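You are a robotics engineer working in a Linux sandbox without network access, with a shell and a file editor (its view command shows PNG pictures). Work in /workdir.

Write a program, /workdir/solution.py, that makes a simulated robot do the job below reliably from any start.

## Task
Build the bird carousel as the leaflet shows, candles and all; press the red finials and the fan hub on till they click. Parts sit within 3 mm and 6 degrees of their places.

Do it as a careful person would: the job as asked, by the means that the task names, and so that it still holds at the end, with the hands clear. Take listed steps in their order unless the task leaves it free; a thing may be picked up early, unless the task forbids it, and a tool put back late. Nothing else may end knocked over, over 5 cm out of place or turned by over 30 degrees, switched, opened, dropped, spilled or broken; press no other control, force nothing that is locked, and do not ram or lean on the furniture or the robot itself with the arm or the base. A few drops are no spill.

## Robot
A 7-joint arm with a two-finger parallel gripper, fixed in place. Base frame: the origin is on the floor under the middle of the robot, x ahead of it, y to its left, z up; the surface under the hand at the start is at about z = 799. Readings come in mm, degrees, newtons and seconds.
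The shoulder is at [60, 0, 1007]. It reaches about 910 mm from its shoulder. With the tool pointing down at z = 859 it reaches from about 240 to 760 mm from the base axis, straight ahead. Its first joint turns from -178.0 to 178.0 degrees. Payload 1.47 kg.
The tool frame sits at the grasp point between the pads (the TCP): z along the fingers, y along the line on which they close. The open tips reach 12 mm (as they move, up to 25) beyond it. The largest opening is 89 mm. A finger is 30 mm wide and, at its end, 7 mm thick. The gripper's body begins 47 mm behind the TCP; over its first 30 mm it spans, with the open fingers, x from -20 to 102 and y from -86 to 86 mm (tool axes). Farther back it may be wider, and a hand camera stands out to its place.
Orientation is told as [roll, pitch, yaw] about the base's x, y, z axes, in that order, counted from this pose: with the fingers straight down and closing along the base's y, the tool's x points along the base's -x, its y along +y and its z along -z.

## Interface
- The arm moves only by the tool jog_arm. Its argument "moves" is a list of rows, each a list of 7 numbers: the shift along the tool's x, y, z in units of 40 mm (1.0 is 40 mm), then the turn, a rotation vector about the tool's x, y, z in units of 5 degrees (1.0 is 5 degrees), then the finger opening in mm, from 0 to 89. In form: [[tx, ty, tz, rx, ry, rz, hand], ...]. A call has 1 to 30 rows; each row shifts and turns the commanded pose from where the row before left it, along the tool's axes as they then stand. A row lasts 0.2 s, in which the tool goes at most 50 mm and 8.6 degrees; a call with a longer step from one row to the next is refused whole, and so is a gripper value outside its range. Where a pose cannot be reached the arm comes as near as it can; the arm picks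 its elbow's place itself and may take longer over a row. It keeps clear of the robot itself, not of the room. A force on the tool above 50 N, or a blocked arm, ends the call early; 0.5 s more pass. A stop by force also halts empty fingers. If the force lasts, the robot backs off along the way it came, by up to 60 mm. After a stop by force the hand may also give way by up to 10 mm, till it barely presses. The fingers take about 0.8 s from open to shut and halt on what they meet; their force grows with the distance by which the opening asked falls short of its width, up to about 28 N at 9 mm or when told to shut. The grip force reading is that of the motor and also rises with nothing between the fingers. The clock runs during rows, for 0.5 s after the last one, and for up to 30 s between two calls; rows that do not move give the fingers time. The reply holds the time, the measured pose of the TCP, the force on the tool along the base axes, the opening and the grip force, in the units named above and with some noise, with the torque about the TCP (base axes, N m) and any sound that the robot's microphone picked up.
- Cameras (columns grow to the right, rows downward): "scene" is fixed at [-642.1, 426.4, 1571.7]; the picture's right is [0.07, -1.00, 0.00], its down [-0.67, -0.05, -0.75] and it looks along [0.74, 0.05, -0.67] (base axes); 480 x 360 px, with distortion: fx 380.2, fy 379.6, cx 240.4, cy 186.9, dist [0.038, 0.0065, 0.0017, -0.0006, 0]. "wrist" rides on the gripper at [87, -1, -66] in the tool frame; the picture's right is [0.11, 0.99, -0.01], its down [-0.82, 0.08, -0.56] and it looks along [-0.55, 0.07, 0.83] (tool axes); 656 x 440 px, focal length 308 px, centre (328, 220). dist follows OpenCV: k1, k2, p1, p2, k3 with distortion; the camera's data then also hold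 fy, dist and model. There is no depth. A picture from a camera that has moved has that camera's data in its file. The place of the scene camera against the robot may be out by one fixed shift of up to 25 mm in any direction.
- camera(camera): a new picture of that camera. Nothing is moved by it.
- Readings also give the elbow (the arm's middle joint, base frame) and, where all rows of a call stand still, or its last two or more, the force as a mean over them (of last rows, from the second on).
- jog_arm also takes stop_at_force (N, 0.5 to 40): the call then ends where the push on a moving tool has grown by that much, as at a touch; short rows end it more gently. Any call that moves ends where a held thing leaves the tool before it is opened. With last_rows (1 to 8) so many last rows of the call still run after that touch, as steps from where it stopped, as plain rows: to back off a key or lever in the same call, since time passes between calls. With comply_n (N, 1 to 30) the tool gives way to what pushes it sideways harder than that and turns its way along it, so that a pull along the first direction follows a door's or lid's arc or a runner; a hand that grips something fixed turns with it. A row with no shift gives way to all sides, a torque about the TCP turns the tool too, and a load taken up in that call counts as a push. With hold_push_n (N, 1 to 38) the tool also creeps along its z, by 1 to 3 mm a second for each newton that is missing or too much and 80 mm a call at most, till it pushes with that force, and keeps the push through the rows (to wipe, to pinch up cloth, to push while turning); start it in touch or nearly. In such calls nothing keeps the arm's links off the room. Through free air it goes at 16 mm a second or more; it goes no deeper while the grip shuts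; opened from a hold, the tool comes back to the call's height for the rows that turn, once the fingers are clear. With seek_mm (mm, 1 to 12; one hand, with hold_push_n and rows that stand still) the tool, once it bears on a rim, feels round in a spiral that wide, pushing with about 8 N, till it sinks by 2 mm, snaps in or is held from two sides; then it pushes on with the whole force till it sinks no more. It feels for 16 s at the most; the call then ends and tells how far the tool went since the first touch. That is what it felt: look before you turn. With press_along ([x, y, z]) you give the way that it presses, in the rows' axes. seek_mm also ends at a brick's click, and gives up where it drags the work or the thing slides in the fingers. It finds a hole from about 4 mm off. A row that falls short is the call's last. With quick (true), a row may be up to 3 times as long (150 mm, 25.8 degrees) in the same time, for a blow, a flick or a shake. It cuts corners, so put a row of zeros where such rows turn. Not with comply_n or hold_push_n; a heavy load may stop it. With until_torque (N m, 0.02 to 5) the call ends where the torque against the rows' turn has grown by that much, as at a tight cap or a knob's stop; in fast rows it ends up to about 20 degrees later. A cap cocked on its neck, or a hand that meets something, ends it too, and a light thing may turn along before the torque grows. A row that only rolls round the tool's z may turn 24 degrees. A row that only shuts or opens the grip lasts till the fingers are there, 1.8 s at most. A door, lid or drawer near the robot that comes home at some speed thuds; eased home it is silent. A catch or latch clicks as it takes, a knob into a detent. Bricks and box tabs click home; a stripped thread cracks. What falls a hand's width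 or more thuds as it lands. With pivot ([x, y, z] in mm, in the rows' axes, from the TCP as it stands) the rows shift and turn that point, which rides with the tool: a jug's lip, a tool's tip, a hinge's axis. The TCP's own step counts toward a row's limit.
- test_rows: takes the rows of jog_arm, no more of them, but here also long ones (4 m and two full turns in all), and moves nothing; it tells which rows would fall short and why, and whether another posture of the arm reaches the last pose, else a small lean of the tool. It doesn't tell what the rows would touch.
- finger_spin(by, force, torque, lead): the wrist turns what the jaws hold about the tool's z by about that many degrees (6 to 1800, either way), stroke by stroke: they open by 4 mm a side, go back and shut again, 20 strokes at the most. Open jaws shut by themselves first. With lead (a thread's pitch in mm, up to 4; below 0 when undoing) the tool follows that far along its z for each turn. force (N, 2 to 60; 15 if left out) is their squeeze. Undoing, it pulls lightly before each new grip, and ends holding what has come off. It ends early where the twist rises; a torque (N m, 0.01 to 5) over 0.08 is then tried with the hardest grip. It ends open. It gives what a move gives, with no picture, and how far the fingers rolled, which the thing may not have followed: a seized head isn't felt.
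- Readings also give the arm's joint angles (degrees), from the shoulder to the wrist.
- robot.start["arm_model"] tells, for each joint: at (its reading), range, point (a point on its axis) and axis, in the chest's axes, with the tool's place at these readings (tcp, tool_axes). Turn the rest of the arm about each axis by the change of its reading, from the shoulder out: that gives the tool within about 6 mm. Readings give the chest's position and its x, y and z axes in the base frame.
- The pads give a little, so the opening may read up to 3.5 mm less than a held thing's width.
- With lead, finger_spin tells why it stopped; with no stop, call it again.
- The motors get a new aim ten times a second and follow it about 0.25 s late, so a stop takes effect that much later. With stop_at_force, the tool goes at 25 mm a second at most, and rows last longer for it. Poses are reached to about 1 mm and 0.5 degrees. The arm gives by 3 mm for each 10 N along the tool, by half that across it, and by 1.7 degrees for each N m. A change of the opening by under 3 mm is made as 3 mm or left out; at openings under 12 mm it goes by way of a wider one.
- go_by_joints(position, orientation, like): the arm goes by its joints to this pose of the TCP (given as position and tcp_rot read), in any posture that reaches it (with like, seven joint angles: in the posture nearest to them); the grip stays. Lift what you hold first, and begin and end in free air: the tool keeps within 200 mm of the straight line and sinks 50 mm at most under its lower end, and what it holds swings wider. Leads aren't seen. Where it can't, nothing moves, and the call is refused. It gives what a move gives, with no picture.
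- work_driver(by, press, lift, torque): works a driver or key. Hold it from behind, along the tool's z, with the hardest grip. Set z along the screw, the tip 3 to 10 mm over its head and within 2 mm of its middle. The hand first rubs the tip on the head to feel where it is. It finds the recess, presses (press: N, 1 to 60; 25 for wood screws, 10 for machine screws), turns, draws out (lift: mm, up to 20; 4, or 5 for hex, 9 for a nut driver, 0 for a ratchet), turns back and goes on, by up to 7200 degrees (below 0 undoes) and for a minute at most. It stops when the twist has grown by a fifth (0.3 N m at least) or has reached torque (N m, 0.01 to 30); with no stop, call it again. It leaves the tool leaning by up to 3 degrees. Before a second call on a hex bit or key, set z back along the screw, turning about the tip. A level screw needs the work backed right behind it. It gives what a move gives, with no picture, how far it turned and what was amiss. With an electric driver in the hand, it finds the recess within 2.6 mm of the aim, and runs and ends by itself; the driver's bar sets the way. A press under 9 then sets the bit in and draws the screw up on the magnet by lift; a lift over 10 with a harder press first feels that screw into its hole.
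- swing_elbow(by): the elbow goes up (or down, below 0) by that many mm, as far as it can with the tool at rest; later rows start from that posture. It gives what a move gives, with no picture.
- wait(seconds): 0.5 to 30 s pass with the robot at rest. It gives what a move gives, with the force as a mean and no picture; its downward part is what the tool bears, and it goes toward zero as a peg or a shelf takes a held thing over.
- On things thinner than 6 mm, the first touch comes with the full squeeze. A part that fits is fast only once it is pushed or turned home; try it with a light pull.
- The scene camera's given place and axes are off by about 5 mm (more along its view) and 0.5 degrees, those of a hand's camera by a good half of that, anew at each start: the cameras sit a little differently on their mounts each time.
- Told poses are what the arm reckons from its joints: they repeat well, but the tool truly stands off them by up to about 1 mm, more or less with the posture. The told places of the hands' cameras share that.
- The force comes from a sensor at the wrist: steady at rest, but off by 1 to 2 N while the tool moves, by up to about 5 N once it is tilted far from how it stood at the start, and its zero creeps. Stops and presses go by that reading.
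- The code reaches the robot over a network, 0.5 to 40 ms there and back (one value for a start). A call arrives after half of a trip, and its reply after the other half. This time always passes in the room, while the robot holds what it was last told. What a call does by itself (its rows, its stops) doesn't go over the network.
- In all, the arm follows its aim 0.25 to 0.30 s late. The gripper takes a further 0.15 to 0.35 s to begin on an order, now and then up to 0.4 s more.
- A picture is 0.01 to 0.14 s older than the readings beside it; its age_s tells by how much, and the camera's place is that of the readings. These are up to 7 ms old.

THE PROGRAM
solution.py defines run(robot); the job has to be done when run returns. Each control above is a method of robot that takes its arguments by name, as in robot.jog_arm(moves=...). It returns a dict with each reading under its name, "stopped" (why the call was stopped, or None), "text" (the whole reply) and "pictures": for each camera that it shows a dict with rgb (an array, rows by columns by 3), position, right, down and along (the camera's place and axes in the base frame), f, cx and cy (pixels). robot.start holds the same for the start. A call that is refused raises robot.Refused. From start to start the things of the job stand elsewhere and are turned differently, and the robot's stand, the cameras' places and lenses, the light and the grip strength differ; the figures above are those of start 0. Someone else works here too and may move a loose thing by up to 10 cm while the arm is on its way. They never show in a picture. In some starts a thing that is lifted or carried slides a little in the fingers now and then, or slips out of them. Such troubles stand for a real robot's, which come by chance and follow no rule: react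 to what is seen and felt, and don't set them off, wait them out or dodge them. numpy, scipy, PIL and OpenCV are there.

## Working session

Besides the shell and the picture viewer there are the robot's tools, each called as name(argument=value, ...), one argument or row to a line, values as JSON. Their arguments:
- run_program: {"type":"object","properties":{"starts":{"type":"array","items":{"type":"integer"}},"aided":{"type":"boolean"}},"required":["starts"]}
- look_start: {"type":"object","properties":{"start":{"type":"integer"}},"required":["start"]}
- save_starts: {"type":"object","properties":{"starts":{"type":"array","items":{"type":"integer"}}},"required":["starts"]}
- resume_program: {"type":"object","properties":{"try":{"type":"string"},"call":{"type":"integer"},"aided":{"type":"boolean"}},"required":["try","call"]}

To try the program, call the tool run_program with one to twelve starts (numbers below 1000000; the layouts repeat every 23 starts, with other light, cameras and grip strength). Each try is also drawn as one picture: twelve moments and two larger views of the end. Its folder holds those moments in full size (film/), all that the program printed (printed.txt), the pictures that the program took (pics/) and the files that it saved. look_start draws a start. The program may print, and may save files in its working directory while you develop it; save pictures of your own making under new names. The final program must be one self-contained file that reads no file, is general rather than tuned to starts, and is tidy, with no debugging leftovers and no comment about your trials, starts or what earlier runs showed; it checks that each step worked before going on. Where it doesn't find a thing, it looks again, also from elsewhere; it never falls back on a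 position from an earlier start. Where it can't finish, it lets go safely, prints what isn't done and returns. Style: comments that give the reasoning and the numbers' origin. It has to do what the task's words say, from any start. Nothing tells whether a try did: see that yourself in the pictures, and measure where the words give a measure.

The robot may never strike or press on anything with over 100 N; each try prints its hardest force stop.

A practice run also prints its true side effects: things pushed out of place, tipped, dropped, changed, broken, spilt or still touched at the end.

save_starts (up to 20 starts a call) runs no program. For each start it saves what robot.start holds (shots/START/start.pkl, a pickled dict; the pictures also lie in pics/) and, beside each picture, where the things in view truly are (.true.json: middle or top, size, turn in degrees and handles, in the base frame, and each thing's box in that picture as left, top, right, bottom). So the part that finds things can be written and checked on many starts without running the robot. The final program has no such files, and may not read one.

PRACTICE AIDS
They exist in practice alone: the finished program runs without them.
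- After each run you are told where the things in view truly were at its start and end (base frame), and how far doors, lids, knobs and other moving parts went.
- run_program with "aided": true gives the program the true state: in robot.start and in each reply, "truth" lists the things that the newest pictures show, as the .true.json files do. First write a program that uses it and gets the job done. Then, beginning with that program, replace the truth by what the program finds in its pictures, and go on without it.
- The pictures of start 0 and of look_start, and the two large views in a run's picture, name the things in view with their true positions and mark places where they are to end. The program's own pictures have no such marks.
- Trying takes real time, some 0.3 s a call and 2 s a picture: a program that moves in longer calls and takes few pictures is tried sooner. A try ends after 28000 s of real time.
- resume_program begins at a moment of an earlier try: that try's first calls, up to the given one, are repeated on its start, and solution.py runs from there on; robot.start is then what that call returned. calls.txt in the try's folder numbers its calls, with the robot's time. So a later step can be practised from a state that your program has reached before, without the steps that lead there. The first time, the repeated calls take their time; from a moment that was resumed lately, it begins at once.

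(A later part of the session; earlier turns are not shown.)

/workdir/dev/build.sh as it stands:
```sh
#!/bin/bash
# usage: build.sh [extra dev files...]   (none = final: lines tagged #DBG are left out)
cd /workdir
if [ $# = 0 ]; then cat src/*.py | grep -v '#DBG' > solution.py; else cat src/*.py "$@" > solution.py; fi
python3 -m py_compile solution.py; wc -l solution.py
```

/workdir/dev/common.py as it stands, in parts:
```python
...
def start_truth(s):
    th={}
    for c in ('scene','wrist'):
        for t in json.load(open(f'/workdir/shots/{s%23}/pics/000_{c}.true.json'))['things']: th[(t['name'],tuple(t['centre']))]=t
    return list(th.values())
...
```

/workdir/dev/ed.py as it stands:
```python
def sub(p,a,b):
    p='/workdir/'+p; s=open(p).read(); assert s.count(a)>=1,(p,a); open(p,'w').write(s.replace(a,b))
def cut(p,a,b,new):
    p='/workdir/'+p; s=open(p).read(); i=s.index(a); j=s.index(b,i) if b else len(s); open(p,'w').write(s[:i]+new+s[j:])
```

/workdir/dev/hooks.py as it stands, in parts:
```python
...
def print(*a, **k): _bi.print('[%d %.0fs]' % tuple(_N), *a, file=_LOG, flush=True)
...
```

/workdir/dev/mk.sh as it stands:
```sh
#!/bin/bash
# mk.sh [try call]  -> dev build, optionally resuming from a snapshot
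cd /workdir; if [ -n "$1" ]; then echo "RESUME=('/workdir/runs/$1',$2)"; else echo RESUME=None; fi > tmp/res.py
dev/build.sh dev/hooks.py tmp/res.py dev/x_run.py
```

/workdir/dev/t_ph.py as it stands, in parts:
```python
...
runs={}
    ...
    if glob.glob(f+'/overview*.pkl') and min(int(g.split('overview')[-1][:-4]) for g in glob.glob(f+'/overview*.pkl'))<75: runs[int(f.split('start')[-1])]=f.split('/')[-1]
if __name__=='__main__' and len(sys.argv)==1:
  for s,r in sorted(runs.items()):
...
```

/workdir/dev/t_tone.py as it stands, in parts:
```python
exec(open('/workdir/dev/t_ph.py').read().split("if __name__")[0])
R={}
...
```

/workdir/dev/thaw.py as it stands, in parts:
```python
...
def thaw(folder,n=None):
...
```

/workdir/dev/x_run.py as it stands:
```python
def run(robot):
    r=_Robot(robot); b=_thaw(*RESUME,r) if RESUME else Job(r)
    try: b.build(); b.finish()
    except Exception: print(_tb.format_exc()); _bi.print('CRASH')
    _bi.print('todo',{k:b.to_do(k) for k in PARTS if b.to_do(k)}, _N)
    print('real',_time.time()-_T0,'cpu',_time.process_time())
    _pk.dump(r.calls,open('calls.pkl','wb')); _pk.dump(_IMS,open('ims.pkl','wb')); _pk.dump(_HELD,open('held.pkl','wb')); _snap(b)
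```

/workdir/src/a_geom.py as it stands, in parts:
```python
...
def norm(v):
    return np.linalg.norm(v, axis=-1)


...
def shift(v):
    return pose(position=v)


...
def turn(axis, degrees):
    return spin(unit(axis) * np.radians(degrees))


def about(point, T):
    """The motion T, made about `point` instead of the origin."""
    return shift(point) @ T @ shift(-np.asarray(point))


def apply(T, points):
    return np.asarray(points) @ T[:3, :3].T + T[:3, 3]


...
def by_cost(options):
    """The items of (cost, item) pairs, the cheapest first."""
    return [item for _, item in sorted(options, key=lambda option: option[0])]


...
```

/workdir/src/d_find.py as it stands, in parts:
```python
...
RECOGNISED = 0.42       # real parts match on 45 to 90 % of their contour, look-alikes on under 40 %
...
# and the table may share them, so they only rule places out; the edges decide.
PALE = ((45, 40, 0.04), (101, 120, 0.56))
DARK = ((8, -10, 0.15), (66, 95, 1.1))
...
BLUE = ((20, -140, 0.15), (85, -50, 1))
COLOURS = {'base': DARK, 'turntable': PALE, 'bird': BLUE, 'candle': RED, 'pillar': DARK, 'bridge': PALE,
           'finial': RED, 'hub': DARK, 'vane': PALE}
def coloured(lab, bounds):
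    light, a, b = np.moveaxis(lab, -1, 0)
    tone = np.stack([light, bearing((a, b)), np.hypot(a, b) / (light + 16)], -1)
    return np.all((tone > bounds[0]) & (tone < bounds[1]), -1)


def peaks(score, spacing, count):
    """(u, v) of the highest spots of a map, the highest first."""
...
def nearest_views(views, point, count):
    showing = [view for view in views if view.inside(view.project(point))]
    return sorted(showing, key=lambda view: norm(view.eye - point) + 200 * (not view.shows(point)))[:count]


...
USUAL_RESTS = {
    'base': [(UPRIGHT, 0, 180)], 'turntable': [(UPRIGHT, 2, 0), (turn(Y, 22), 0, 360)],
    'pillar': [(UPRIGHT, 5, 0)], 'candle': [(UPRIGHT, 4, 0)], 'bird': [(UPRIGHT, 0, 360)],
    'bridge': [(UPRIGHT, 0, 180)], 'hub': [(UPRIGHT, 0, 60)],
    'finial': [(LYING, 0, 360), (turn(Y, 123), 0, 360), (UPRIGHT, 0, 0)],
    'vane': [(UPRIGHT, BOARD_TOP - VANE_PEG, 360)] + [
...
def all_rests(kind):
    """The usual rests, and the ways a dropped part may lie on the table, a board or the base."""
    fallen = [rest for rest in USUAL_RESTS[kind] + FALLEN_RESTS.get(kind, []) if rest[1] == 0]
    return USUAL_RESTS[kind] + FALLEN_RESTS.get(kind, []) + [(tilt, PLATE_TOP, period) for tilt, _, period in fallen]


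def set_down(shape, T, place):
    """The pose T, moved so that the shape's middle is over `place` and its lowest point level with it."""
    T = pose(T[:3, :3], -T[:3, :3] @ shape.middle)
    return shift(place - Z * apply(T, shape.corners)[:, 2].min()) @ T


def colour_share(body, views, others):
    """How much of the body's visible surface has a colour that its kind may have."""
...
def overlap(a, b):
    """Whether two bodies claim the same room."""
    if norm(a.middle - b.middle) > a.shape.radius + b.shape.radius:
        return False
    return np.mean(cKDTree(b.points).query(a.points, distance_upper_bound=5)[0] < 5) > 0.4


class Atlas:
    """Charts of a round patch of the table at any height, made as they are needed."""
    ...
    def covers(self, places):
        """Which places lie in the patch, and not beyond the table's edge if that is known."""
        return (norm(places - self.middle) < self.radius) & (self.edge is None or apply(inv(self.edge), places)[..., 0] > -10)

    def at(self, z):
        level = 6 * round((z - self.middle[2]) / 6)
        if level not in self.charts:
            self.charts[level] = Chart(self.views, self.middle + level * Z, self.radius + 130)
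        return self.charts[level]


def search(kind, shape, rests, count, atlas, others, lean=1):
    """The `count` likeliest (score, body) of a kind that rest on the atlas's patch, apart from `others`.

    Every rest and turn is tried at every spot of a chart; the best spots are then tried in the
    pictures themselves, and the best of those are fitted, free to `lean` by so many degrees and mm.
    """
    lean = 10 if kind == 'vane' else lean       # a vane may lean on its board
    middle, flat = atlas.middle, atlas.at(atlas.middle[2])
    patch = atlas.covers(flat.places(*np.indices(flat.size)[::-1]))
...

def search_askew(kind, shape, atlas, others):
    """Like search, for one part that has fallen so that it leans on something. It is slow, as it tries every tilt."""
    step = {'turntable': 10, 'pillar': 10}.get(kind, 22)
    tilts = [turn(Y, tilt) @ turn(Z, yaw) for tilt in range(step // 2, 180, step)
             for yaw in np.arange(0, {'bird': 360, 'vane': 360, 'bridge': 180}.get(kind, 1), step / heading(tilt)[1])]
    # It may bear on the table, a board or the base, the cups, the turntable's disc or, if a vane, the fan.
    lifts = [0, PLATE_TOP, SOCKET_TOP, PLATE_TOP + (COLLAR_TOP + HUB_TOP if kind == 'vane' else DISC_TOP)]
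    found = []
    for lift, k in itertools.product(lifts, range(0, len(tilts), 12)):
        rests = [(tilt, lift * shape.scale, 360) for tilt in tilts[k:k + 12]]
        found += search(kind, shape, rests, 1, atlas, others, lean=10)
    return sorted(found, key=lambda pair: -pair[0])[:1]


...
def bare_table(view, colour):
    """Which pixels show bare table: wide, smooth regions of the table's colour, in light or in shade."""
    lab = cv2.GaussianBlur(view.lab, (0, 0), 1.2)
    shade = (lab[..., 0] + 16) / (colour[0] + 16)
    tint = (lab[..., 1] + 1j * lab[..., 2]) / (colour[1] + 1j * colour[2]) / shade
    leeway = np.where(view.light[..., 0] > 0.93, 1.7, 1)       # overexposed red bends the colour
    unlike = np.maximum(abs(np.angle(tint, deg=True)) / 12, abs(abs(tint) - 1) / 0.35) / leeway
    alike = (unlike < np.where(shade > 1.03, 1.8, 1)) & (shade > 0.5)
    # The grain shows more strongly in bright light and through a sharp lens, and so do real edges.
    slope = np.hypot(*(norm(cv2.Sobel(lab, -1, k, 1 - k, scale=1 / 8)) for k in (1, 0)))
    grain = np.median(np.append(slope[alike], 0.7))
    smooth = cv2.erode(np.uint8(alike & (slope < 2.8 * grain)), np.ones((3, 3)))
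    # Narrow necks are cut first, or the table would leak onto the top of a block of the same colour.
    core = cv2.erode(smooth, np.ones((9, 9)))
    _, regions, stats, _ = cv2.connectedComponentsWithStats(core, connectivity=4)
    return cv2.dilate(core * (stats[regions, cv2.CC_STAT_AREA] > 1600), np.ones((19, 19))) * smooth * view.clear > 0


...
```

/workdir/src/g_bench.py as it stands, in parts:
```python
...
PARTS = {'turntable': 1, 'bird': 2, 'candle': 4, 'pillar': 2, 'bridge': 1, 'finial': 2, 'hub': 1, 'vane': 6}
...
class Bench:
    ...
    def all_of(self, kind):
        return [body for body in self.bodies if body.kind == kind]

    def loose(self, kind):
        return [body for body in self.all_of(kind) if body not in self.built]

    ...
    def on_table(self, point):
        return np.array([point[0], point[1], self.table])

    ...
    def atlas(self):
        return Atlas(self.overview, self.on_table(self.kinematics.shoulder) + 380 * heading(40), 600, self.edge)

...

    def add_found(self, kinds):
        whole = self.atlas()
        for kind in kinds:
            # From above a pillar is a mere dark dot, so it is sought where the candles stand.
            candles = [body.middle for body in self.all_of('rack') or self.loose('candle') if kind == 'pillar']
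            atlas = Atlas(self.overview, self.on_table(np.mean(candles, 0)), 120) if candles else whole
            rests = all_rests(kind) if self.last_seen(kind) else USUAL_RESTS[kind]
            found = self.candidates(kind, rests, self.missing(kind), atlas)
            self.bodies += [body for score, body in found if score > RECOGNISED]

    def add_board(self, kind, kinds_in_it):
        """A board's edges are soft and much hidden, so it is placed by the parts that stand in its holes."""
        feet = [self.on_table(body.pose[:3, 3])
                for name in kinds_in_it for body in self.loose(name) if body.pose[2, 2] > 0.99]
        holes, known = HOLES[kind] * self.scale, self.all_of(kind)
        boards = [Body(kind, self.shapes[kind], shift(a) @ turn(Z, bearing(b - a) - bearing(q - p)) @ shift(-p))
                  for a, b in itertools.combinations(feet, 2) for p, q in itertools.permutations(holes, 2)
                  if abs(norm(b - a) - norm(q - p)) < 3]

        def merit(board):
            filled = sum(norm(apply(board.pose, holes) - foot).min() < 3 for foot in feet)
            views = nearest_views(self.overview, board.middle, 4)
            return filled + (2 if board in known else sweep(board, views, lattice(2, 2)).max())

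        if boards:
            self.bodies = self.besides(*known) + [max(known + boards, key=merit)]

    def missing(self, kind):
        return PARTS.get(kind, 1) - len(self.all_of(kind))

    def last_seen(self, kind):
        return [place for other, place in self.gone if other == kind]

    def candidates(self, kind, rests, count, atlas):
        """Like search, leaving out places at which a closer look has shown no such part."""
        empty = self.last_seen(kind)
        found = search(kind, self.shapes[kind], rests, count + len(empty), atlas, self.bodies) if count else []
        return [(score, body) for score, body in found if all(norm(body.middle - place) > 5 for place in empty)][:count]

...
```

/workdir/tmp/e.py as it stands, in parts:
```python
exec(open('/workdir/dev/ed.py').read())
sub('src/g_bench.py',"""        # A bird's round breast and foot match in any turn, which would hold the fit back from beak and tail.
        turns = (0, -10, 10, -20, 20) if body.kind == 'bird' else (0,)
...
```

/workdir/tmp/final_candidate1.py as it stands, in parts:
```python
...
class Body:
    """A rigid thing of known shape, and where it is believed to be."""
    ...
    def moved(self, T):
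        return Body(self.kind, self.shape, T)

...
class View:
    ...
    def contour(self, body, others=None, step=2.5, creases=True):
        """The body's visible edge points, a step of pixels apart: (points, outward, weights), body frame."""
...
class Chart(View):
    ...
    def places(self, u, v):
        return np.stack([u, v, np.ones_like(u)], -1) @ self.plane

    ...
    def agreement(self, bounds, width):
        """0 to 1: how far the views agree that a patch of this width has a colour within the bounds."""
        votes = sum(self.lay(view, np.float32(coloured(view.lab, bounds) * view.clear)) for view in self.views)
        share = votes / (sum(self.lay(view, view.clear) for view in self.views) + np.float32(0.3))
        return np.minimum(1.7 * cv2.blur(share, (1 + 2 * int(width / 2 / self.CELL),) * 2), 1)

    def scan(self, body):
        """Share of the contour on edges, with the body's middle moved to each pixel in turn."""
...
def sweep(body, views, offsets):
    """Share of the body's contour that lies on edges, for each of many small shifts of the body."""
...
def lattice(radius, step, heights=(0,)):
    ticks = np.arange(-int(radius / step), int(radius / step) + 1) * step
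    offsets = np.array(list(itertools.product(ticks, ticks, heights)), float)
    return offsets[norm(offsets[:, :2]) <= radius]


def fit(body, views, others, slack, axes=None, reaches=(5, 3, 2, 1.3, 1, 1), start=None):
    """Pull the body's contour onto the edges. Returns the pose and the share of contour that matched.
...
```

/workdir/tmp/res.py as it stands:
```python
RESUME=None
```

View /workdir/tmp/m.png

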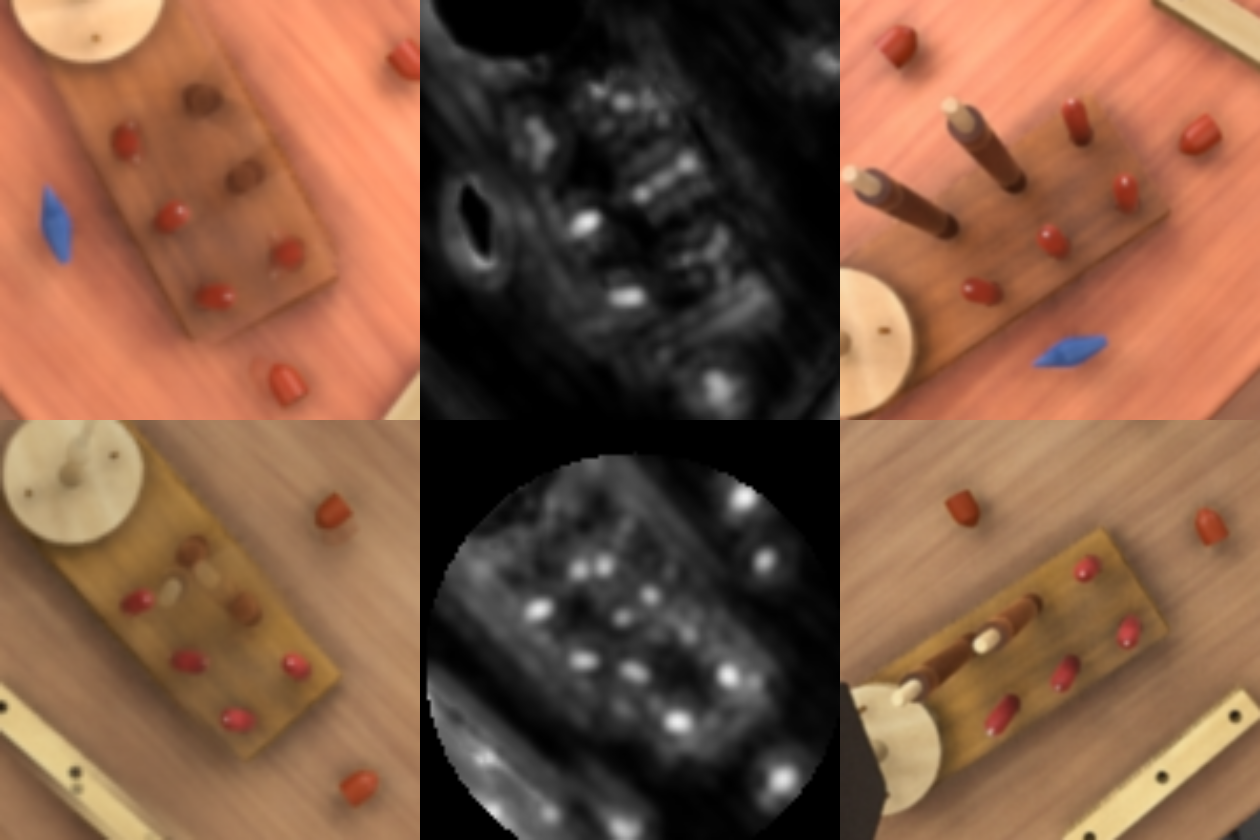

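```bash
cd /workdir && python3 - <<'E'
exec(open('/workdir/dev/ed.py').read())
cut('src/d_find.py',"def search(kind","def search_askew",'''def leads(kind, shape, rests, count, atlas):
    """For each of `count` likely spots, the ways a part may lie there. Every rest and turn is tried all over a chart."""
    middle, flat = atlas.middle, atlas.at(atlas.middle[2])
    patch = atlas.covers(flat.places(*np.indices(flat.size)[::-1]))
    guesses, maps = [], []
    for tilt, lift, period in rests:
        body = Body(kind, shape, set_down(shape, tilt, middle + lift * Z))
        chart = atlas.at(np.median(apply(body.pose, flat.contour(body, creases=False)[0])[:, 2]))
        width = min(shape.high[:2] - shape.low[:2]) / 3
        colour = chart.agreement(COLOURS[kind], width)
        if shape.high[2] * tilt[2, 2] > 8 * width:
            # A rod on end shows little from above and is smeared; on a small patch every spot counts as likely.
            colour *= atlas.at(body.middle[2]).agreement(COLOURS[kind], width)
            if atlas.radius < 150 and not period:
                yield from ([body.moved(shift(offset) @ body.pose)] for offset in lattice(atlas.radius, 7))
        for yaw in np.linspace(0, period, 1 + int(np.radians(period) * max(shape.radius, 25) / 7), endpoint=False):
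            guesses.append(body.moved(about(middle, turn(Z, yaw)) @ body.pose))
            maps.append(np.uint8((chart.scan(guesses[-1]) * colour)[patch] * 255))
    maps, cells = np.array(maps), np.cumsum(patch).reshape(patch.shape) - 1     # a map holds the patch's cells in a row
    for u, v in peaks(maps.max(0)[cells] * patch / 255, 4 + int(min(shape.radius, 30) / 5), count):
        yield [guesses[k].moved(shift(flat.places(u, v) - middle) @ guesses[k].pose)
               for k in np.argsort(255 - maps[:, cells[v, u]])[:3 * len(rests)]]


def search(kind, shape, rests, count, atlas, others, lean=1):
    """The `count` likeliest (score, body) of a kind that rest on the atlas's patch, apart from `others`.

    The leads are tried in the pictures themselves, and the best of them are fitted, free to `lean`
    by so many degrees and mm.
    """
    lean = 10 if kind == 'vane' else lean       # a vane may lean on its board
    spots, offsets = [], lattice(5, 1.6)
    for bodies in leads(kind, shape, rests, 20 + 4 * count, atlas):
        views, trials = nearest_views(atlas.views, bodies[0].middle, 4), []
        for body in bodies:
            scores = sweep(body, views, offsets)
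            trials.append((-scores.max(), body.moved(shift(offsets[scores.argmax()]) @ body.pose)))
            if trials[0][0] > -0.35:
                break
        spots.append((min(cost for cost, _ in trials), (by_cost(trials)[:len(rests)], views)))
    tried, fitted, found = [], [], []
    for bodies, views in by_cost(spots):
        if len(tried) < 2 * count + 3 and all(norm(bodies[0].middle - other.middle) > 6 for other in tried + others):
            tried.append(bodies[0])
            for body in bodies:
                T, match = fit(body, views, others, (5, 5, lean, lean, lean, 15), reaches=(4, 3, 2, 1.5, 1))
                fitted.append((match * np.sqrt(colour_share(body.moved(T), views, others)), body.moved(T)))
    for score, body in sorted(fitted, key=lambda pair: -pair[0]):
        if not any(overlap(body, other) for other in others + [other for _, other in found]):
            found.append((score, body))
    return found[:count]


''')
cut('src/g_bench.py',"    def add_found","    def add_board",'''    def add_found(self, kinds):
        def add(kind, atlas):
            rests = all_rests(kind) if self.last_seen(kind) else USUAL_RESTS[kind]
            self.bodies += [body for score, body in self.candidates(kind, rests, self.missing(kind), atlas) if score > RECOGNISED]

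        whole = self.atlas()
        for kind in kinds:
            add(kind, whole)
            # From above, candles and pillars are mere dots; those that were missed stand in the same rack as the rest.
            rack = [body.middle for body in self.all_of('rack') or self.loose('candle') + self.loose('pillar')]
            if rack and kind in ('candle', 'pillar'):
                add(kind, Atlas(self.overview, self.on_table(np.mean(rack, 0)), 125))

''')
E
grep -n "def by_cost" -A4 src/*.py
cat > dev/t_all.py <<'E'
# re-find everything on all saved first overviews; compare with truth (aided runs) or with the run's own finds
exec(open('/workdir/dev/t_ph.py').read().split("if __name__")[0].replace('0[234]*','0[2345]*'))
from multiprocessing import Pool
_s=search
def one(s):
    global search
    b=thaw(runs[s]); old=[x for x in b.bodies if x.kind in PARTS]; b.bodies=[b.base]; b.gone=[]; SC={}
    def search(kind,shape,rests,count,atlas,others,lean=1):
        r=_s(kind,shape,rests,count,atlas,others,lean)
        for sc,x in r: SC[id(x)]=(sc,x)
        return r
    t=time.process_time(); b.add_found(PARTS); t=time.process_time()-t
    new=[x for x in b.bodies if x.kind in PARTS]
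    near=lambda x,L:any(x.kind==y.kind and norm(x.middle-y.middle)<5 for y in L)
    low={k:min(SC[id(x)][0] for x in new if x.kind==k) for k in PARTS if b.all_of(k)}
    nxt={k:max([sc for sc,_ in _s(k,b.shapes[k],USUAL_RESTS[k],1,at,b.bodies)]+[0]) for at in [b.atlas()] for k in PARTS if k!='vane'}
    return s,t,{k:b.missing(k) for k in PARTS if b.missing(k)},[(x.kind,x.middle.round().tolist(),round(SC[id(x)][0],2)) for x in new if not near(x,old)],low,nxt
if __name__=='__main__':
    S=[int(a) for a in sys.argv[1:]] or sorted(runs)
    R=Pool(2).map(one,S,1)
    for s,t,m,d,low,nxt in R:
        if m or d: print(s,'missing',m,'differs',d)
    print(len(R),'cpu',np.mean([r[1] for r in R]).round(1))
    for k in PARTS: print(k,'lowest true',[(float(round(a,2)),c) for a,c in sorted((r[4][k],r[0]) for r in R if k in r[4])[:3]],'highest false',[(float(round(a,2)),c) for a,c in sorted((r[5][k],r[0]) for r in R if k in r[5])[-3:]])
E
timeout 570 python3 dev/t_all.py 85 200 203 221 228 238 255 260 276 277 58 7
```

```text
src/a_geom.py:109:def by_cost(options):
src/a_geom.py-110-    """The items of (cost, item) pairs, the cheapest first."""
src/a_geom.py-111-    return [item for _, item in sorted(options, key=lambda option: option[0])]
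src/a_geom.py-112-
src/a_geom.py-113-
85 missing {} differs [('bridge', [631.0, -127.0, 816.0], np.float64(0.48)), ('hub', [354.0, 97.0, 818.0], np.float64(0.82))]
200 missing {} differs [('candle', [490.0, 59.0, 844.0], np.float64(0.57)), ('candle', [583.0, -4.0, 843.0], np.float64(0.53))]
203 missing {} differs [('pillar', [573.0, 164.0, 860.0], np.float64(0.73))]
12 cpu 15.7
turntable lowest true [(0.65, 238), (0.69, 228), (0.7, 85)] highest false [(0.23, 260), (0.23, 7), (0.24, 221)]
bird lowest true [(0.61, 85), (0.67, 276), (0.67, 228)] highest false [(0.15, 200), (0.25, 238), (0.32, 228)]
candle lowest true [(0.48, 276), (0.48, 277), (0.5, 260)] highest false [(0.24, 276), (0.26, 200), (0.33, 58)]
pillar lowest true [(0.59, 221), (0.61, 85), (0.63, 260)] highest false [(0.29, 85), (0.29, 7), (0.42, 255)]
bridge lowest true [(0.48, 85), (0.71, 238), (0.76, 228)] highest false [(0.36, 7), (0.38, 255), (0.45, 200)]
finial lowest true [(0.62, 276), (0.63, 228), (0.7, 85)] highest false [(0.27, 277), (0.34, 200), (0.39, 85)]
hub lowest true [(0.79, 238), (0.81, 221), (0.82, 85)] highest false [(0.25, 277), (0.25, 203), (0.26, 7)]
vane lowest true [(0.45, 238), (0.69, 85), (0.69, 203)] highest false []
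```

```bash
cd /workdir && python3 - <<'E'
exec(open('/workdir/dev/ed.py').read())
cut('src/g_bench.py',"        whole = self.atlas()\n        for kind in kinds:","    def add_board",'''        def rack():
            return [body.middle for body in self.all_of('rack') or self.loose('candle') + self.loose('pillar')]

        whole = self.atlas()
        for kind in kinds:
            # From above, candles and pillars are mere dots; the first few that are found tell where their rack is.
            for _ in range(2 if kind in ('candle', 'pillar') else 0):
                add(kind, Atlas(self.overview, self.on_table(np.mean(rack(), 0)), 125) if rack() else whole)
            add(kind, whole)

''')
sub('src/d_find.py',"""    return np.all((tone > bounds[0]) & (tone < bounds[1]), -1)
""","""    within = (tone > bounds[0]) & (tone < bounds[1])
    return within.all(-1) | within[..., 0] & (light > 96)       # what is burnt out has no colour left
""")
sub('dev/t_tone.py','.split("if __name__")[0])','.split("if __name__")[0].replace("0[234]*","0[2345]*"))')
E
python3 dev/t_tone.py; grep "search vane" runs/053_start238/log.txt | cut -c1-300
```

```text
table L [52. 65. 91.] hue [ 43.  67. 100.] sat [0.26 0.43 0.65] []
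base L [31. 40. 50.] hue [31. 50. 69.] sat [0.11 0.38 0.55] [(0.23, 238), (0.87, 60), (0.88, 255), (0.9, 2)]
turntable L [70. 80. 98.] hue [ 65.  87. 113.] sat [0.17 0.3  0.4 ] [(0.84, 238), (0.88, 277), (0.91, 276), (0.92, 203)]
bird L [42. 49. 67.] hue [-117.  -86.  -71.] sat [0.26 0.45 0.69] [(0.75, 11), (0.8, 10), (0.8, 85), (0.8, 277)]
candle L [30. 38. 56.] hue [19. 35. 45.] sat [0.62 0.97 1.18] [(0.82, 238), (0.9, 9), (0.9, 35), (0.93, 58)]
pillar L [21. 33. 49.] hue [43. 57. 75.] sat [0.3  0.53 0.74] [(0.67, 238), (0.69, 71), (0.69, 85), (0.74, 6)]
bridge L [69. 83. 99.] hue [ 59.  91. 112.] sat [0.06 0.26 0.38] [(0.83, 238), (0.88, 19), (0.89, 13), (0.9, 1)]
finial L [38. 47. 65.] hue [13. 30. 45.] sat [0.56 0.79 1.01] [(0.76, 85), (0.81, 9), (0.83, 255), (0.84, 3)]
hub L [35. 44. 60.] hue [33. 49. 74.] sat [0.16 0.4  0.54] [(0.65, 5), (0.71, 20), (0.73, 238), (0.74, 85)]
vane L [63. 77. 96.] hue [ 50.  82. 119.] sat [0.19 0.3  0.4 ] [(0.55, 238), (0.91, 56), (0.93, 79), (0.94, 203)]
85 {'table': [91.1500015258789, 89.95999908447266, 0.27000001072883606], 'hub': [60.05, 47.6, 0.39], 'bridge': [99.42, 103.56, 0.06]}
[66 74s] search vane r600 11.6s ['0.73 [233. 511. 816.] t36', '0.71 [  1. 522. 819.] t58', '0.68 [138. 327. 816.] t38', '0.49 [141. 633. 831.] t2', '0.48 [ 85. 422. 816.] t36', '0.42 [ 88. 586. 830.] t2']
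```

```bash
cd /workdir && python3 - <<'E'
exec(open('/workdir/dev/ed.py').read())
cut('src/d_find.py',"PALE = (","COLOURS =","""PALE = ((45, 35, 0.04), (101, 138, 0.56))
DARK = ((8, -20, 0.05), (68, 105, 1.1))
RED = ((15, -5, 0.46), (74, 55, 2))
BLUE = ((20, -140, 0.15), (85, -50, 1))
""")
sub('src/d_find.py',"""    alike = (unlike < np.where(shade > 1.03, 1.8, 1)) & (shade > 0.5)
""","""    alike = (unlike < np.where(shade > 1.03, 1.8, 1)) & (shade > 0.5) & (abs(tint) > 0.35)
""")
E
timeout 570 python3 dev/t_all.py 85 200 203 221 228 238 255 260 276 277 58 7 0 1 2 3 4 5 6 8 9 10 11 12 13 14
```

```text
85 missing {} differs [('bridge', [631.0, -127.0, 816.0], np.float64(0.63)), ('hub', [354.0, 97.0, 818.0], np.float64(0.83))]
200 missing {} differs [('candle', [490.0, 59.0, 844.0], np.float64(0.58)), ('candle', [583.0, -4.0, 843.0], np.float64(0.5))]
203 missing {} differs [('pillar', [573.0, 164.0, 860.0], np.float64(0.74))]
10 missing {} differs [('hub', [629.0, 498.0, 813.0], np.float64(0.82))]
26 cpu 14.2
turntable lowest true [(0.69, 4), (0.69, 228), (0.7, 8)] highest false [(0.23, 260), (0.23, 7), (0.24, 221)]
bird lowest true [(0.61, 85), (0.63, 4), (0.66, 10)] highest false [(0.24, 12), (0.25, 238), (0.32, 228)]
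candle lowest true [(0.46, 0), (0.48, 276), (0.48, 277)] highest false [(0.24, 276), (0.31, 200), (0.33, 58)]
pillar lowest true [(0.6, 14), (0.6, 85), (0.62, 9)] highest false [(0.29, 5), (0.32, 8), (0.42, 255)]
bridge lowest true [(0.63, 85), (0.73, 9), (0.73, 4)] highest false [(0.42, 3), (0.43, 85), (0.45, 200)]
finial lowest true [(0.46, 12), (0.62, 276), (0.63, 228)] highest false [(0.28, 1), (0.29, 228), (0.29, 6)]
hub lowest true [(0.8, 1), (0.8, 0), (0.81, 221)] highest false [(0.28, 3), (0.29, 203), (0.31, 11)]
vane lowest true [(0.65, 4), (0.67, 14), (0.67, 9)] highest false []
```

```bash
cd /workdir && cat dev/t_ph2.py; sed -i 's/0\[234\]\*/0[2-9]*/' dev/t_ph.py; python3 dev/t_ph2.py 85 200 238 277 228 203
```

```text
exec(open('/workdir/dev/t_ph.py').read())
ims=[]
for s in map(int,sys.argv[1:]):
    b=thaw(runs[s]); b.clutter=find_clutter(b.overview,b.edge,b.bodies); b.clutter=b.clutter[b.clutter[:,2]>b.table+12]
    ims.append(plan_view(b,np.array([330,330,0.]),430,1.25,str(s)))
grid(ims,3,'/workdir/tmp/m.png')
```

```bash
cd /workdir && python3 - <<'E'
exec(open('/workdir/dev/t_ph.py').read().split("if __name__")[0])
print(runs[10],[(x.kind,x.middle.round()) for x in thaw(runs[10]).bodies if x.kind=='hub'],[(t['name'],t['centre']) for t in start_truth(10) if 'hub' in t['name']])
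E
grep "search hub" runs/022_start10/log.txt | head -5 | cut -c1-200
```

```text
044_start10 [] []
[57 62s] search hub r600 0.8s ['0.64 [629. 498. 813.] t0']
```

View /workdir/tmp/m.png

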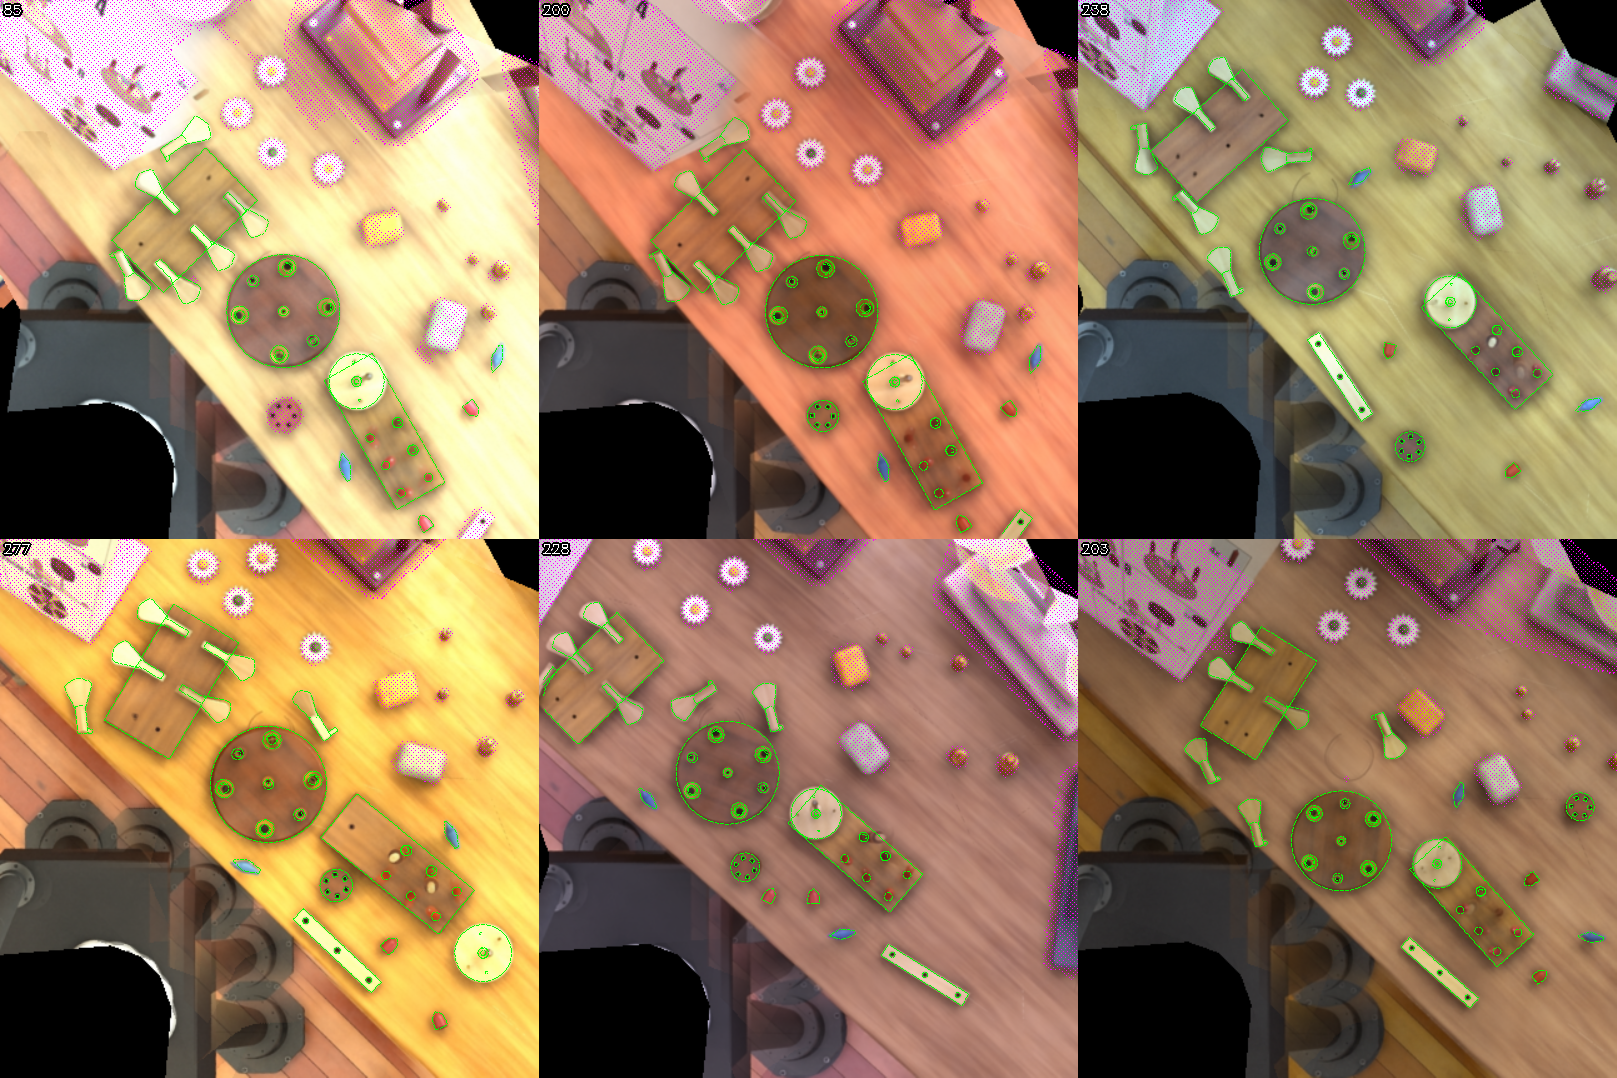

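```bash
cd /workdir
sed -i "s/print('real',_time.time()-_T0,'cpu',_time.process_time())/import resource; print('real',_time.time()-_T0,'cpu',_time.process_time(),'MB',resource.getrusage(0).ru_maxrss\/\/1024)/" dev/x_run.py; dev/mk.sh
```

```text
2373 solution.py
```

run_program(
  starts=[85,238,200,232,216,265],
  aided=true,
)

```text
start 85: the program ran to its end; ended at 2189 s after 1424 calls; force stops 0; side effects: none; picture: runs/054_start85/film.png
truly, at the start (base frame, mm): carousel turntable middle [469.0, 150.0, 894.0], turned 9.0 degrees; little blue bird middle [451.0, 14.0, 829.0], turned 104.0 degrees; little blue bird middle [694.0, 186.0, 829.0], turned -107.0 degrees; turned pillar middle [535.0, 85.0, 881.0], turned -88.0 degrees; turned pillar middle [559.0, 41.0, 881.0], turned -153.0 degrees; bridge bar middle [631.0, -127.0, 815.0], turned 53.0 degrees; fan vane middle [104.0, 320.0, 816.0], turned -63.0 degrees; fan vane middle [152.0, 451.0, 831.0], turned 134.0 degrees; fan vane middle [182.0, 313.0, 831.0], turned -46.0 degrees; fan vane middle [236.0, 366.0, 831.0], turned -46.0 degrees; fan vane middle [290.0, 418.0, 831.0], turned -46.0 degrees; little red candle middle [491.0, 60.0, 844.0], turned -142.0 degrees; little red candle middle [515.0, 16.0, 844.0], turned -40.0 degrees; little red candle middle [540.0, -28.0, 844.0], turned 153.0 degrees; little red candle middle [584.0, -3.0, 844.0], turned -2.0 degrees; red finial middle [654.0, 106.0, 819.0], turned -51.0 degrees
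truly, at the end (base frame, mm): carousel turntable middle [353.0, 263.0, 908.0], turned 135.0 degrees; little blue bird middle [331.0, 242.0, 875.0], turned -45.0 degrees; little blue bird middle [374.0, 286.0, 875.0], turned 135.0 degrees; turned pillar middle [305.0, 311.0, 896.0], turned -106.0 degrees; turned pillar middle [400.0, 216.0, 896.0], turned -80.0 degrees; bridge bar middle [353.0, 263.0, 947.0], turned 135.0 degrees; fan vane middle [406.0, 279.0, 995.0], turned 16.0 degrees; fan vane middle [366.0, 318.0, 995.0], turned 76.0 degrees; fan vane middle [393.0, 225.0, 995.0], turned -44.0 degrees; fan vane middle [339.0, 209.0, 995.0], turned -104.0 degrees; fan vane middle [299.0, 248.0, 995.0], turned -164.0 degrees; fan vane middle [312.0, 302.0, 995.0], turned 136.0 degrees; little red candle middle [283.0, 257.0, 858.0], turned -171.0 degrees; little red candle middle [346.0, 194.0, 858.0], turned 35.0 degrees; little red candle middle [422.0, 269.0, 858.0], turned -90.0 degrees; little red candle middle [359.0, 333.0, 858.0], turned 173.0 degrees
todo {} [1424, 2188.6]

start 238: the program ran to its end; ended at 1632 s after 1083 calls; force stops 0; side effects: none; picture: runs/054_start238/film.png
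truly, at the start (base frame, mm): carousel turntable middle [494.0, 278.0, 889.0], turned 86.0 degrees; little blue bird middle [714.0, 113.0, 828.0], turned -156.0 degrees; little blue bird middle [349.0, 477.0, 828.0], turned -144.0 degrees; turned pillar middle [569.0, 233.0, 877.0], turned -30.0 degrees; turned pillar middle [601.0, 198.0, 877.0], turned 140.0 degrees; bridge bar middle [318.0, 158.0, 815.0], turned -56.0 degrees; fan vane middle [1.0, 521.0, 818.0], turned -84.0 degrees; fan vane middle [88.0, 585.0, 830.0], turned 132.0 degrees; fan vane middle [141.0, 632.0, 830.0], turned 132.0 degrees; fan vane middle [85.0, 421.0, 815.0], turned -46.0 degrees; fan vane middle [233.0, 510.0, 815.0], turned -176.0 degrees; fan vane middle [138.0, 326.0, 815.0], turned 113.0 degrees; little red candle middle [534.0, 200.0, 842.0], turned 69.0 degrees; little red candle middle [567.0, 166.0, 842.0], turned -100.0 degrees; little red candle middle [599.0, 131.0, 842.0], turned 92.0 degrees; little red candle middle [634.0, 163.0, 842.0], turned 97.0 degrees
truly, at the end (base frame, mm): carousel turntable middle [274.0, 359.0, 902.0], turned 146.0 degrees; little blue bird middle [290.0, 383.0, 871.0], turned 146.0 degrees; little blue bird middle [258.0, 335.0, 871.0], turned -35.0 degrees; turned pillar middle [222.0, 394.0, 891.0], turned -119.0 degrees; turned pillar middle [325.0, 322.0, 891.0], turned -18.0 degrees; bridge bar middle [273.0, 359.0, 939.0], turned 145.0 degrees; fan vane middle [279.0, 411.0, 983.0], turned 84.0 degrees; fan vane middle [321.0, 381.0, 983.0], turned 24.0 degrees; fan vane middle [316.0, 328.0, 983.0], turned -36.0 degrees; fan vane middle [231.0, 389.0, 983.0], turned 144.0 degrees; fan vane middle [226.0, 337.0, 983.0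], turned -156.0 degrees; fan vane middle [268.0, 307.0, 983.0], turned -96.0 degrees; little red candle middle [279.0, 294.0, 856.0], turned 94.0 degrees; little red candle middle [210.0, 342.0, 856.0], turned -154.0 degrees; little red candle middle [337.0, 376.0, 856.0], turned -130.0 degrees; little red candle middle [268.0, 423.0, 856.0], turned -131.0 degrees
todo {} [1083, 1631.8]

start 200: the program ran to its end; ended at 2148 s after 1381 calls; force stops 0; side effects: none; picture: runs/054_start200/film.png
truly, at the start (base frame, mm): carousel turntable middle [469.0, 150.0, 894.0], turned 9.0 degrees; little blue bird middle [451.0, 13.0, 829.0], turned 104.0 degrees; little blue bird middle [694.0, 186.0, 829.0], turned -107.0 degrees; turned pillar middle [535.0, 85.0, 881.0], turned -88.0 degrees; turned pillar middle [559.0, 41.0, 881.0], turned -153.0 degrees; bridge bar middle [630.0, -128.0, 815.0], turned 53.0 degrees; fan vane middle [104.0, 320.0, 816.0], turned -63.0 degrees; fan vane middle [152.0, 451.0, 831.0], turned 134.0 degrees; fan vane middle [196.0, 536.0, 816.0], turned 33.0 degrees; fan vane middle [182.0, 313.0, 831.0], turned -46.0 degrees; fan vane middle [236.0, 365.0, 831.0], turned -46.0 degrees; fan vane middle [290.0, 418.0, 831.0], turned -46.0 degrees; little red candle middle [491.0, 60.0, 844.0], turned -142.0 degrees; little red candle middle [515.0, 16.0, 844.0], turned -40.0 degrees; little red candle middle [540.0, -28.0, 844.0], turned 153.0 degrees; little red candle middle [584.0, -4.0, 844.0], turned -2.0 degrees
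truly, at the end (base frame, mm): carousel turntable middle [352.0, 263.0, 908.0], turned 135.0 degrees; little blue bird middle [374.0, 286.0, 875.0], turned 133.0 degrees; little blue bird middle [331.0, 241.0, 875.0], turned -45.0 degrees; turned pillar middle [400.0, 215.0, 896.0], turned 106.0 degrees; turned pillar middle [305.0, 310.0, 896.0], turned 140.0 degrees; bridge bar middle [353.0, 263.0, 947.0], turned -45.0 degrees; fan vane middle [367.0, 317.0, 995.0], turned 75.0 degrees; fan vane middle [298.0, 249.0, 995.0], turned -165.0 degrees; fan vane middle [392.0, 224.0, 995.0], turned -45.0 degrees; fan vane middle [338.0, 209.0, 995.0], turned -105.0 degrees; fan vane middle [313.0, 302.0, 995.0], turned 135.0 degrees; fan vane middle [406.0, 278.0, 995.0], turned 15.0 degrees; little red candle middle [346.0, 194.0, 858.0], turned -110.0 degrees; little red candle middle [359.0, 332.0, 858.0], turned -149.0 degrees; little red candle middle [283.0, 257.0, 858.0], turned 119.0 degrees; little red candle middle [422.0, 269.0, 858.0], turned 88.0 degrees
todo {} [1381, 2147.6]

start 232: the program ran to its end; ended at 1565 s after 991 calls; force stops 0; side effects: none; picture: runs/054_start232/film.png
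truly, at the start (base frame, mm): carousel turntable middle [433.0, 293.0, 878.0], turned 84.0 degrees; little blue bird middle [535.0, -19.0, 819.0], turned 148.0 degrees; little blue bird middle [709.0, 286.0, 819.0], turned 33.0 degrees; turned pillar middle [512.0, 259.0, 866.0], turned -30.0 degrees; turned pillar middle [548.0, 230.0, 866.0], turned 67.0 degrees; bridge bar middle [362.0, 197.0, 805.0], turned -76.0 degrees; fan vane middle [24.0, 579.0, 810.0], turned -137.0 degrees; fan vane middle [129.0, 599.0, 820.0], turned 107.0 degrees; fan vane middle [196.0, 619.0, 820.0], turned 107.0 degrees; fan vane middle [93.0, 473.0, 820.0], turned -73.0 degrees; fan vane middle [160.0, 493.0, 820.0], turned -73.0 degrees; fan vane middle [227.0, 513.0, 820.0], turned -73.0 degrees; little red candle middle [482.0, 223.0, 832.0], turned -173.0 degrees; little red candle middle [518.0, 194.0, 832.0], turned -99.0 degrees; little red candle middle [555.0, 164.0, 832.0], turned 167.0 degrees; little red candle middle [584.0, 200.0, 832.0], turned 60.0 degrees
truly, at the end (base frame, mm): carousel turntable middle [335.0, 407.0, 891.0], turned 2.0 degrees; little blue bird middle [333.0, 435.0, 860.0], turned 179.0 degrees; little blue bird middle [336.0, 379.0, 860.0], turned 1.0 degrees; turned pillar middle [397.0, 405.0, 880.0], turned -166.0 degrees; turned pillar middle [273.0, 408.0, 880.0], turned 98.0 degrees; bridge bar middle [336.0, 406.0, 927.0], turned 179.0 degrees; fan vane middle [361.0, 362.0, 971.0], turned -60.0 degrees; fan vane middle [386.0, 407.0, 971.0], turned 0.0 degrees; fan vane middle [309.0, 451.0, 971.0], turned 120.0 degrees; fan vane middle [309.0, 362.0, 971.0], turned -120.0 degrees; fan vane middle [283.0, 407.0, 971.0],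 turned -180.0 degrees; fan vane middle [361.0, 452.0, 971.0], turned 60.0 degrees; little red candle middle [375.0, 357.0, 845.0], turned -74.0 degrees; little red candle middle [293.0, 359.0, 846.0], turned -130.0 degrees; little red candle middle [377.0, 455.0, 845.0], turned -59.0 degrees; little red candle middle [295.0, 456.0, 846.0], turned -140.0 degrees
todo {} [991, 1565.4]

start 216: the program ran to its end; ended at 1835 s after 1138 calls; force stops 0; side effects: none; picture: runs/054_start216/film.png
truly, at the start (base frame, mm): carousel turntable middle [745.0, 125.0, 881.0], turned -122.0 degrees; little blue bird middle [646.0, 349.0, 826.0], turned -143.0 degrees; little blue bird middle [522.0, 29.0, 826.0], turned 70.0 degrees; turned pillar middle [567.0, 260.0, 874.0], turned -97.0 degrees; turned pillar middle [594.0, 220.0, 874.0], turned 5.0 degrees; bridge bar middle [482.0, 166.0, 812.0], turned -64.0 degrees; fan vane middle [117.0, 526.0, 827.0], turned 140.0 degrees; fan vane middle [273.0, 266.0, 813.0], turned -66.0 degrees; fan vane middle [213.0, 687.0, 818.0], turned -170.0 degrees; fan vane middle [300.0, 575.0, 828.0], turned 103.0 degrees; fan vane middle [249.0, 509.0, 827.0], turned -40.0 degrees; fan vane middle [118.0, 443.0, 813.0], turned 107.0 degrees; little red candle middle [528.0, 233.0, 839.0], turned 34.0 degrees; little red candle middle [554.0, 194.0, 839.0], turned 51.0 degrees; little red candle middle [581.0, 155.0, 839.0], turned 135.0 degrees; little red candle middle [620.0, 181.0, 839.0], turned -127.0 degrees
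truly, at the end (base frame, mm): carousel turntable middle [372.0, 414.0, 900.0], turned -100.0 degrees; little blue bird middle [400.0, 409.0, 868.0], turned 82.0 degrees; little blue bird middle [344.0, 418.0, 868.0], turned -100.0 degrees; turned pillar middle [364.0, 351.0, 888.0], turned 67.0 degrees; turned pillar middle [380.0, 477.0, 888.0], turned 59.0 degrees; bridge bar middle [372.0, 414.0, 936.0], turned 83.0 degrees; fan vane middle [412.0, 380.0, 981.0], turned -40.0 degrees; fan vane middle [332.0, 448.0, 981.0], turned 140.0 degrees; fan vane middle [363.0, 362.0, 981.0], turned -100.0 degrees; fan vane middle [381.0, 465.0, 981.0], turned 80.0 degrees; fan vane middle [323.0, 395.0, 981.0], turned -160.0 degrees; fan vane middle [421.0, 432.0, 981.0], turned 20.0 degrees; little red candle middle [427.0, 450.0, 853.0], turned -142.0 degrees; little red candle middle [327.0, 462.0, 853.0], turned -61.0 degrees; little red candle middle [416.0, 366.0, 853.0], turned -173.0 degrees; little red candle middle [317.0, 378.0, 853.0], turned 152.0 degrees
todo {} [1138, 1834.6]

start 265: the program ran to its end; ended at 1353 s after 864 calls; force stops 0; side effects: none; picture: runs/054_start265/film.png
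truly, at the start (base frame, mm): carousel turntable middle [356.0, 261.0, 876.0], turned -87.0 degrees; little blue bird middle [565.0, 133.0, 813.0], turned -22.0 degrees; little blue bird middle [519.0, 341.0, 813.0], turned -141.0 degrees; turned pillar middle [440.0, 229.0, 863.0], turned -57.0 degrees; turned pillar middle [479.0, 199.0, 863.0], turned 84.0 degrees; bridge bar middle [289.0, 107.0, 799.0], turned -46.0 degrees; fan vane middle [-68.0, 501.0, 815.0], turned 126.0 degrees; fan vane middle [-8.0, 544.0, 815.0], turned 126.0 degrees; fan vane middle [52.0, 587.0, 815.0], turned 126.0 degrees; fan vane middle [21.0, 366.0, 805.0], turned 51.0 degrees; fan vane middle [119.0, 570.0, 805.0], turned 129.0 degrees; fan vane middle [120.0, 493.0, 815.0], turned -54.0 degrees; little red candle middle [411.0, 189.0, 827.0], turned -151.0 degrees; little red candle middle [450.0, 160.0, 827.0], turned -24.0 degrees; little red candle middle [489.0, 130.0, 827.0], turned -90.0 degrees; little red candle middle [519.0, 170.0, 827.0], turned 110.0 degrees
truly, at the end (base frame, mm): carousel turntable middle [209.0, 349.0, 890.0], turned 9.0 degrees; little blue bird middle [204.0, 379.0, 857.0], turned -171.0 degrees; little blue bird middle [214.0, 321.0, 857.0], turned 6.0 degrees; turned pillar middle [274.0, 358.0, 878.0], turned -156.0 degrees; turned pillar middle [144.0, 341.0, 878.0], turned -86.0 degrees; bridge bar middle [209.0, 349.0, 928.0], turned -173.0 degrees; fan vane middle [243.0, 307.0, 974.0], turned -52.0 degrees; fan vane middle [155.0, 342.0, 974.0], turned -172.0 degrees; fan vane middle [189.0, 299.0, 974.0], turned -112.0 degrees; fan vane middle [263.0, 357.0, 974.0], turned 8.0 degrees; fan vane middle [230.0, 400.0, 974.0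], turned 68.0 degrees; fan vane middle [176.0, 392.0, 974.0], turned 128.0 degrees; little red candle middle [246.0, 406.0, 841.0], turned 63.0 degrees; little red candle middle [160.0, 395.0, 841.0], turned -106.0 degrees; little red candle middle [259.0, 304.0, 842.0], turned -101.0 degrees; little red candle middle [173.0, 292.0, 841.0], turned -10.0 degrees
todo {} [864, 1353.3]
```

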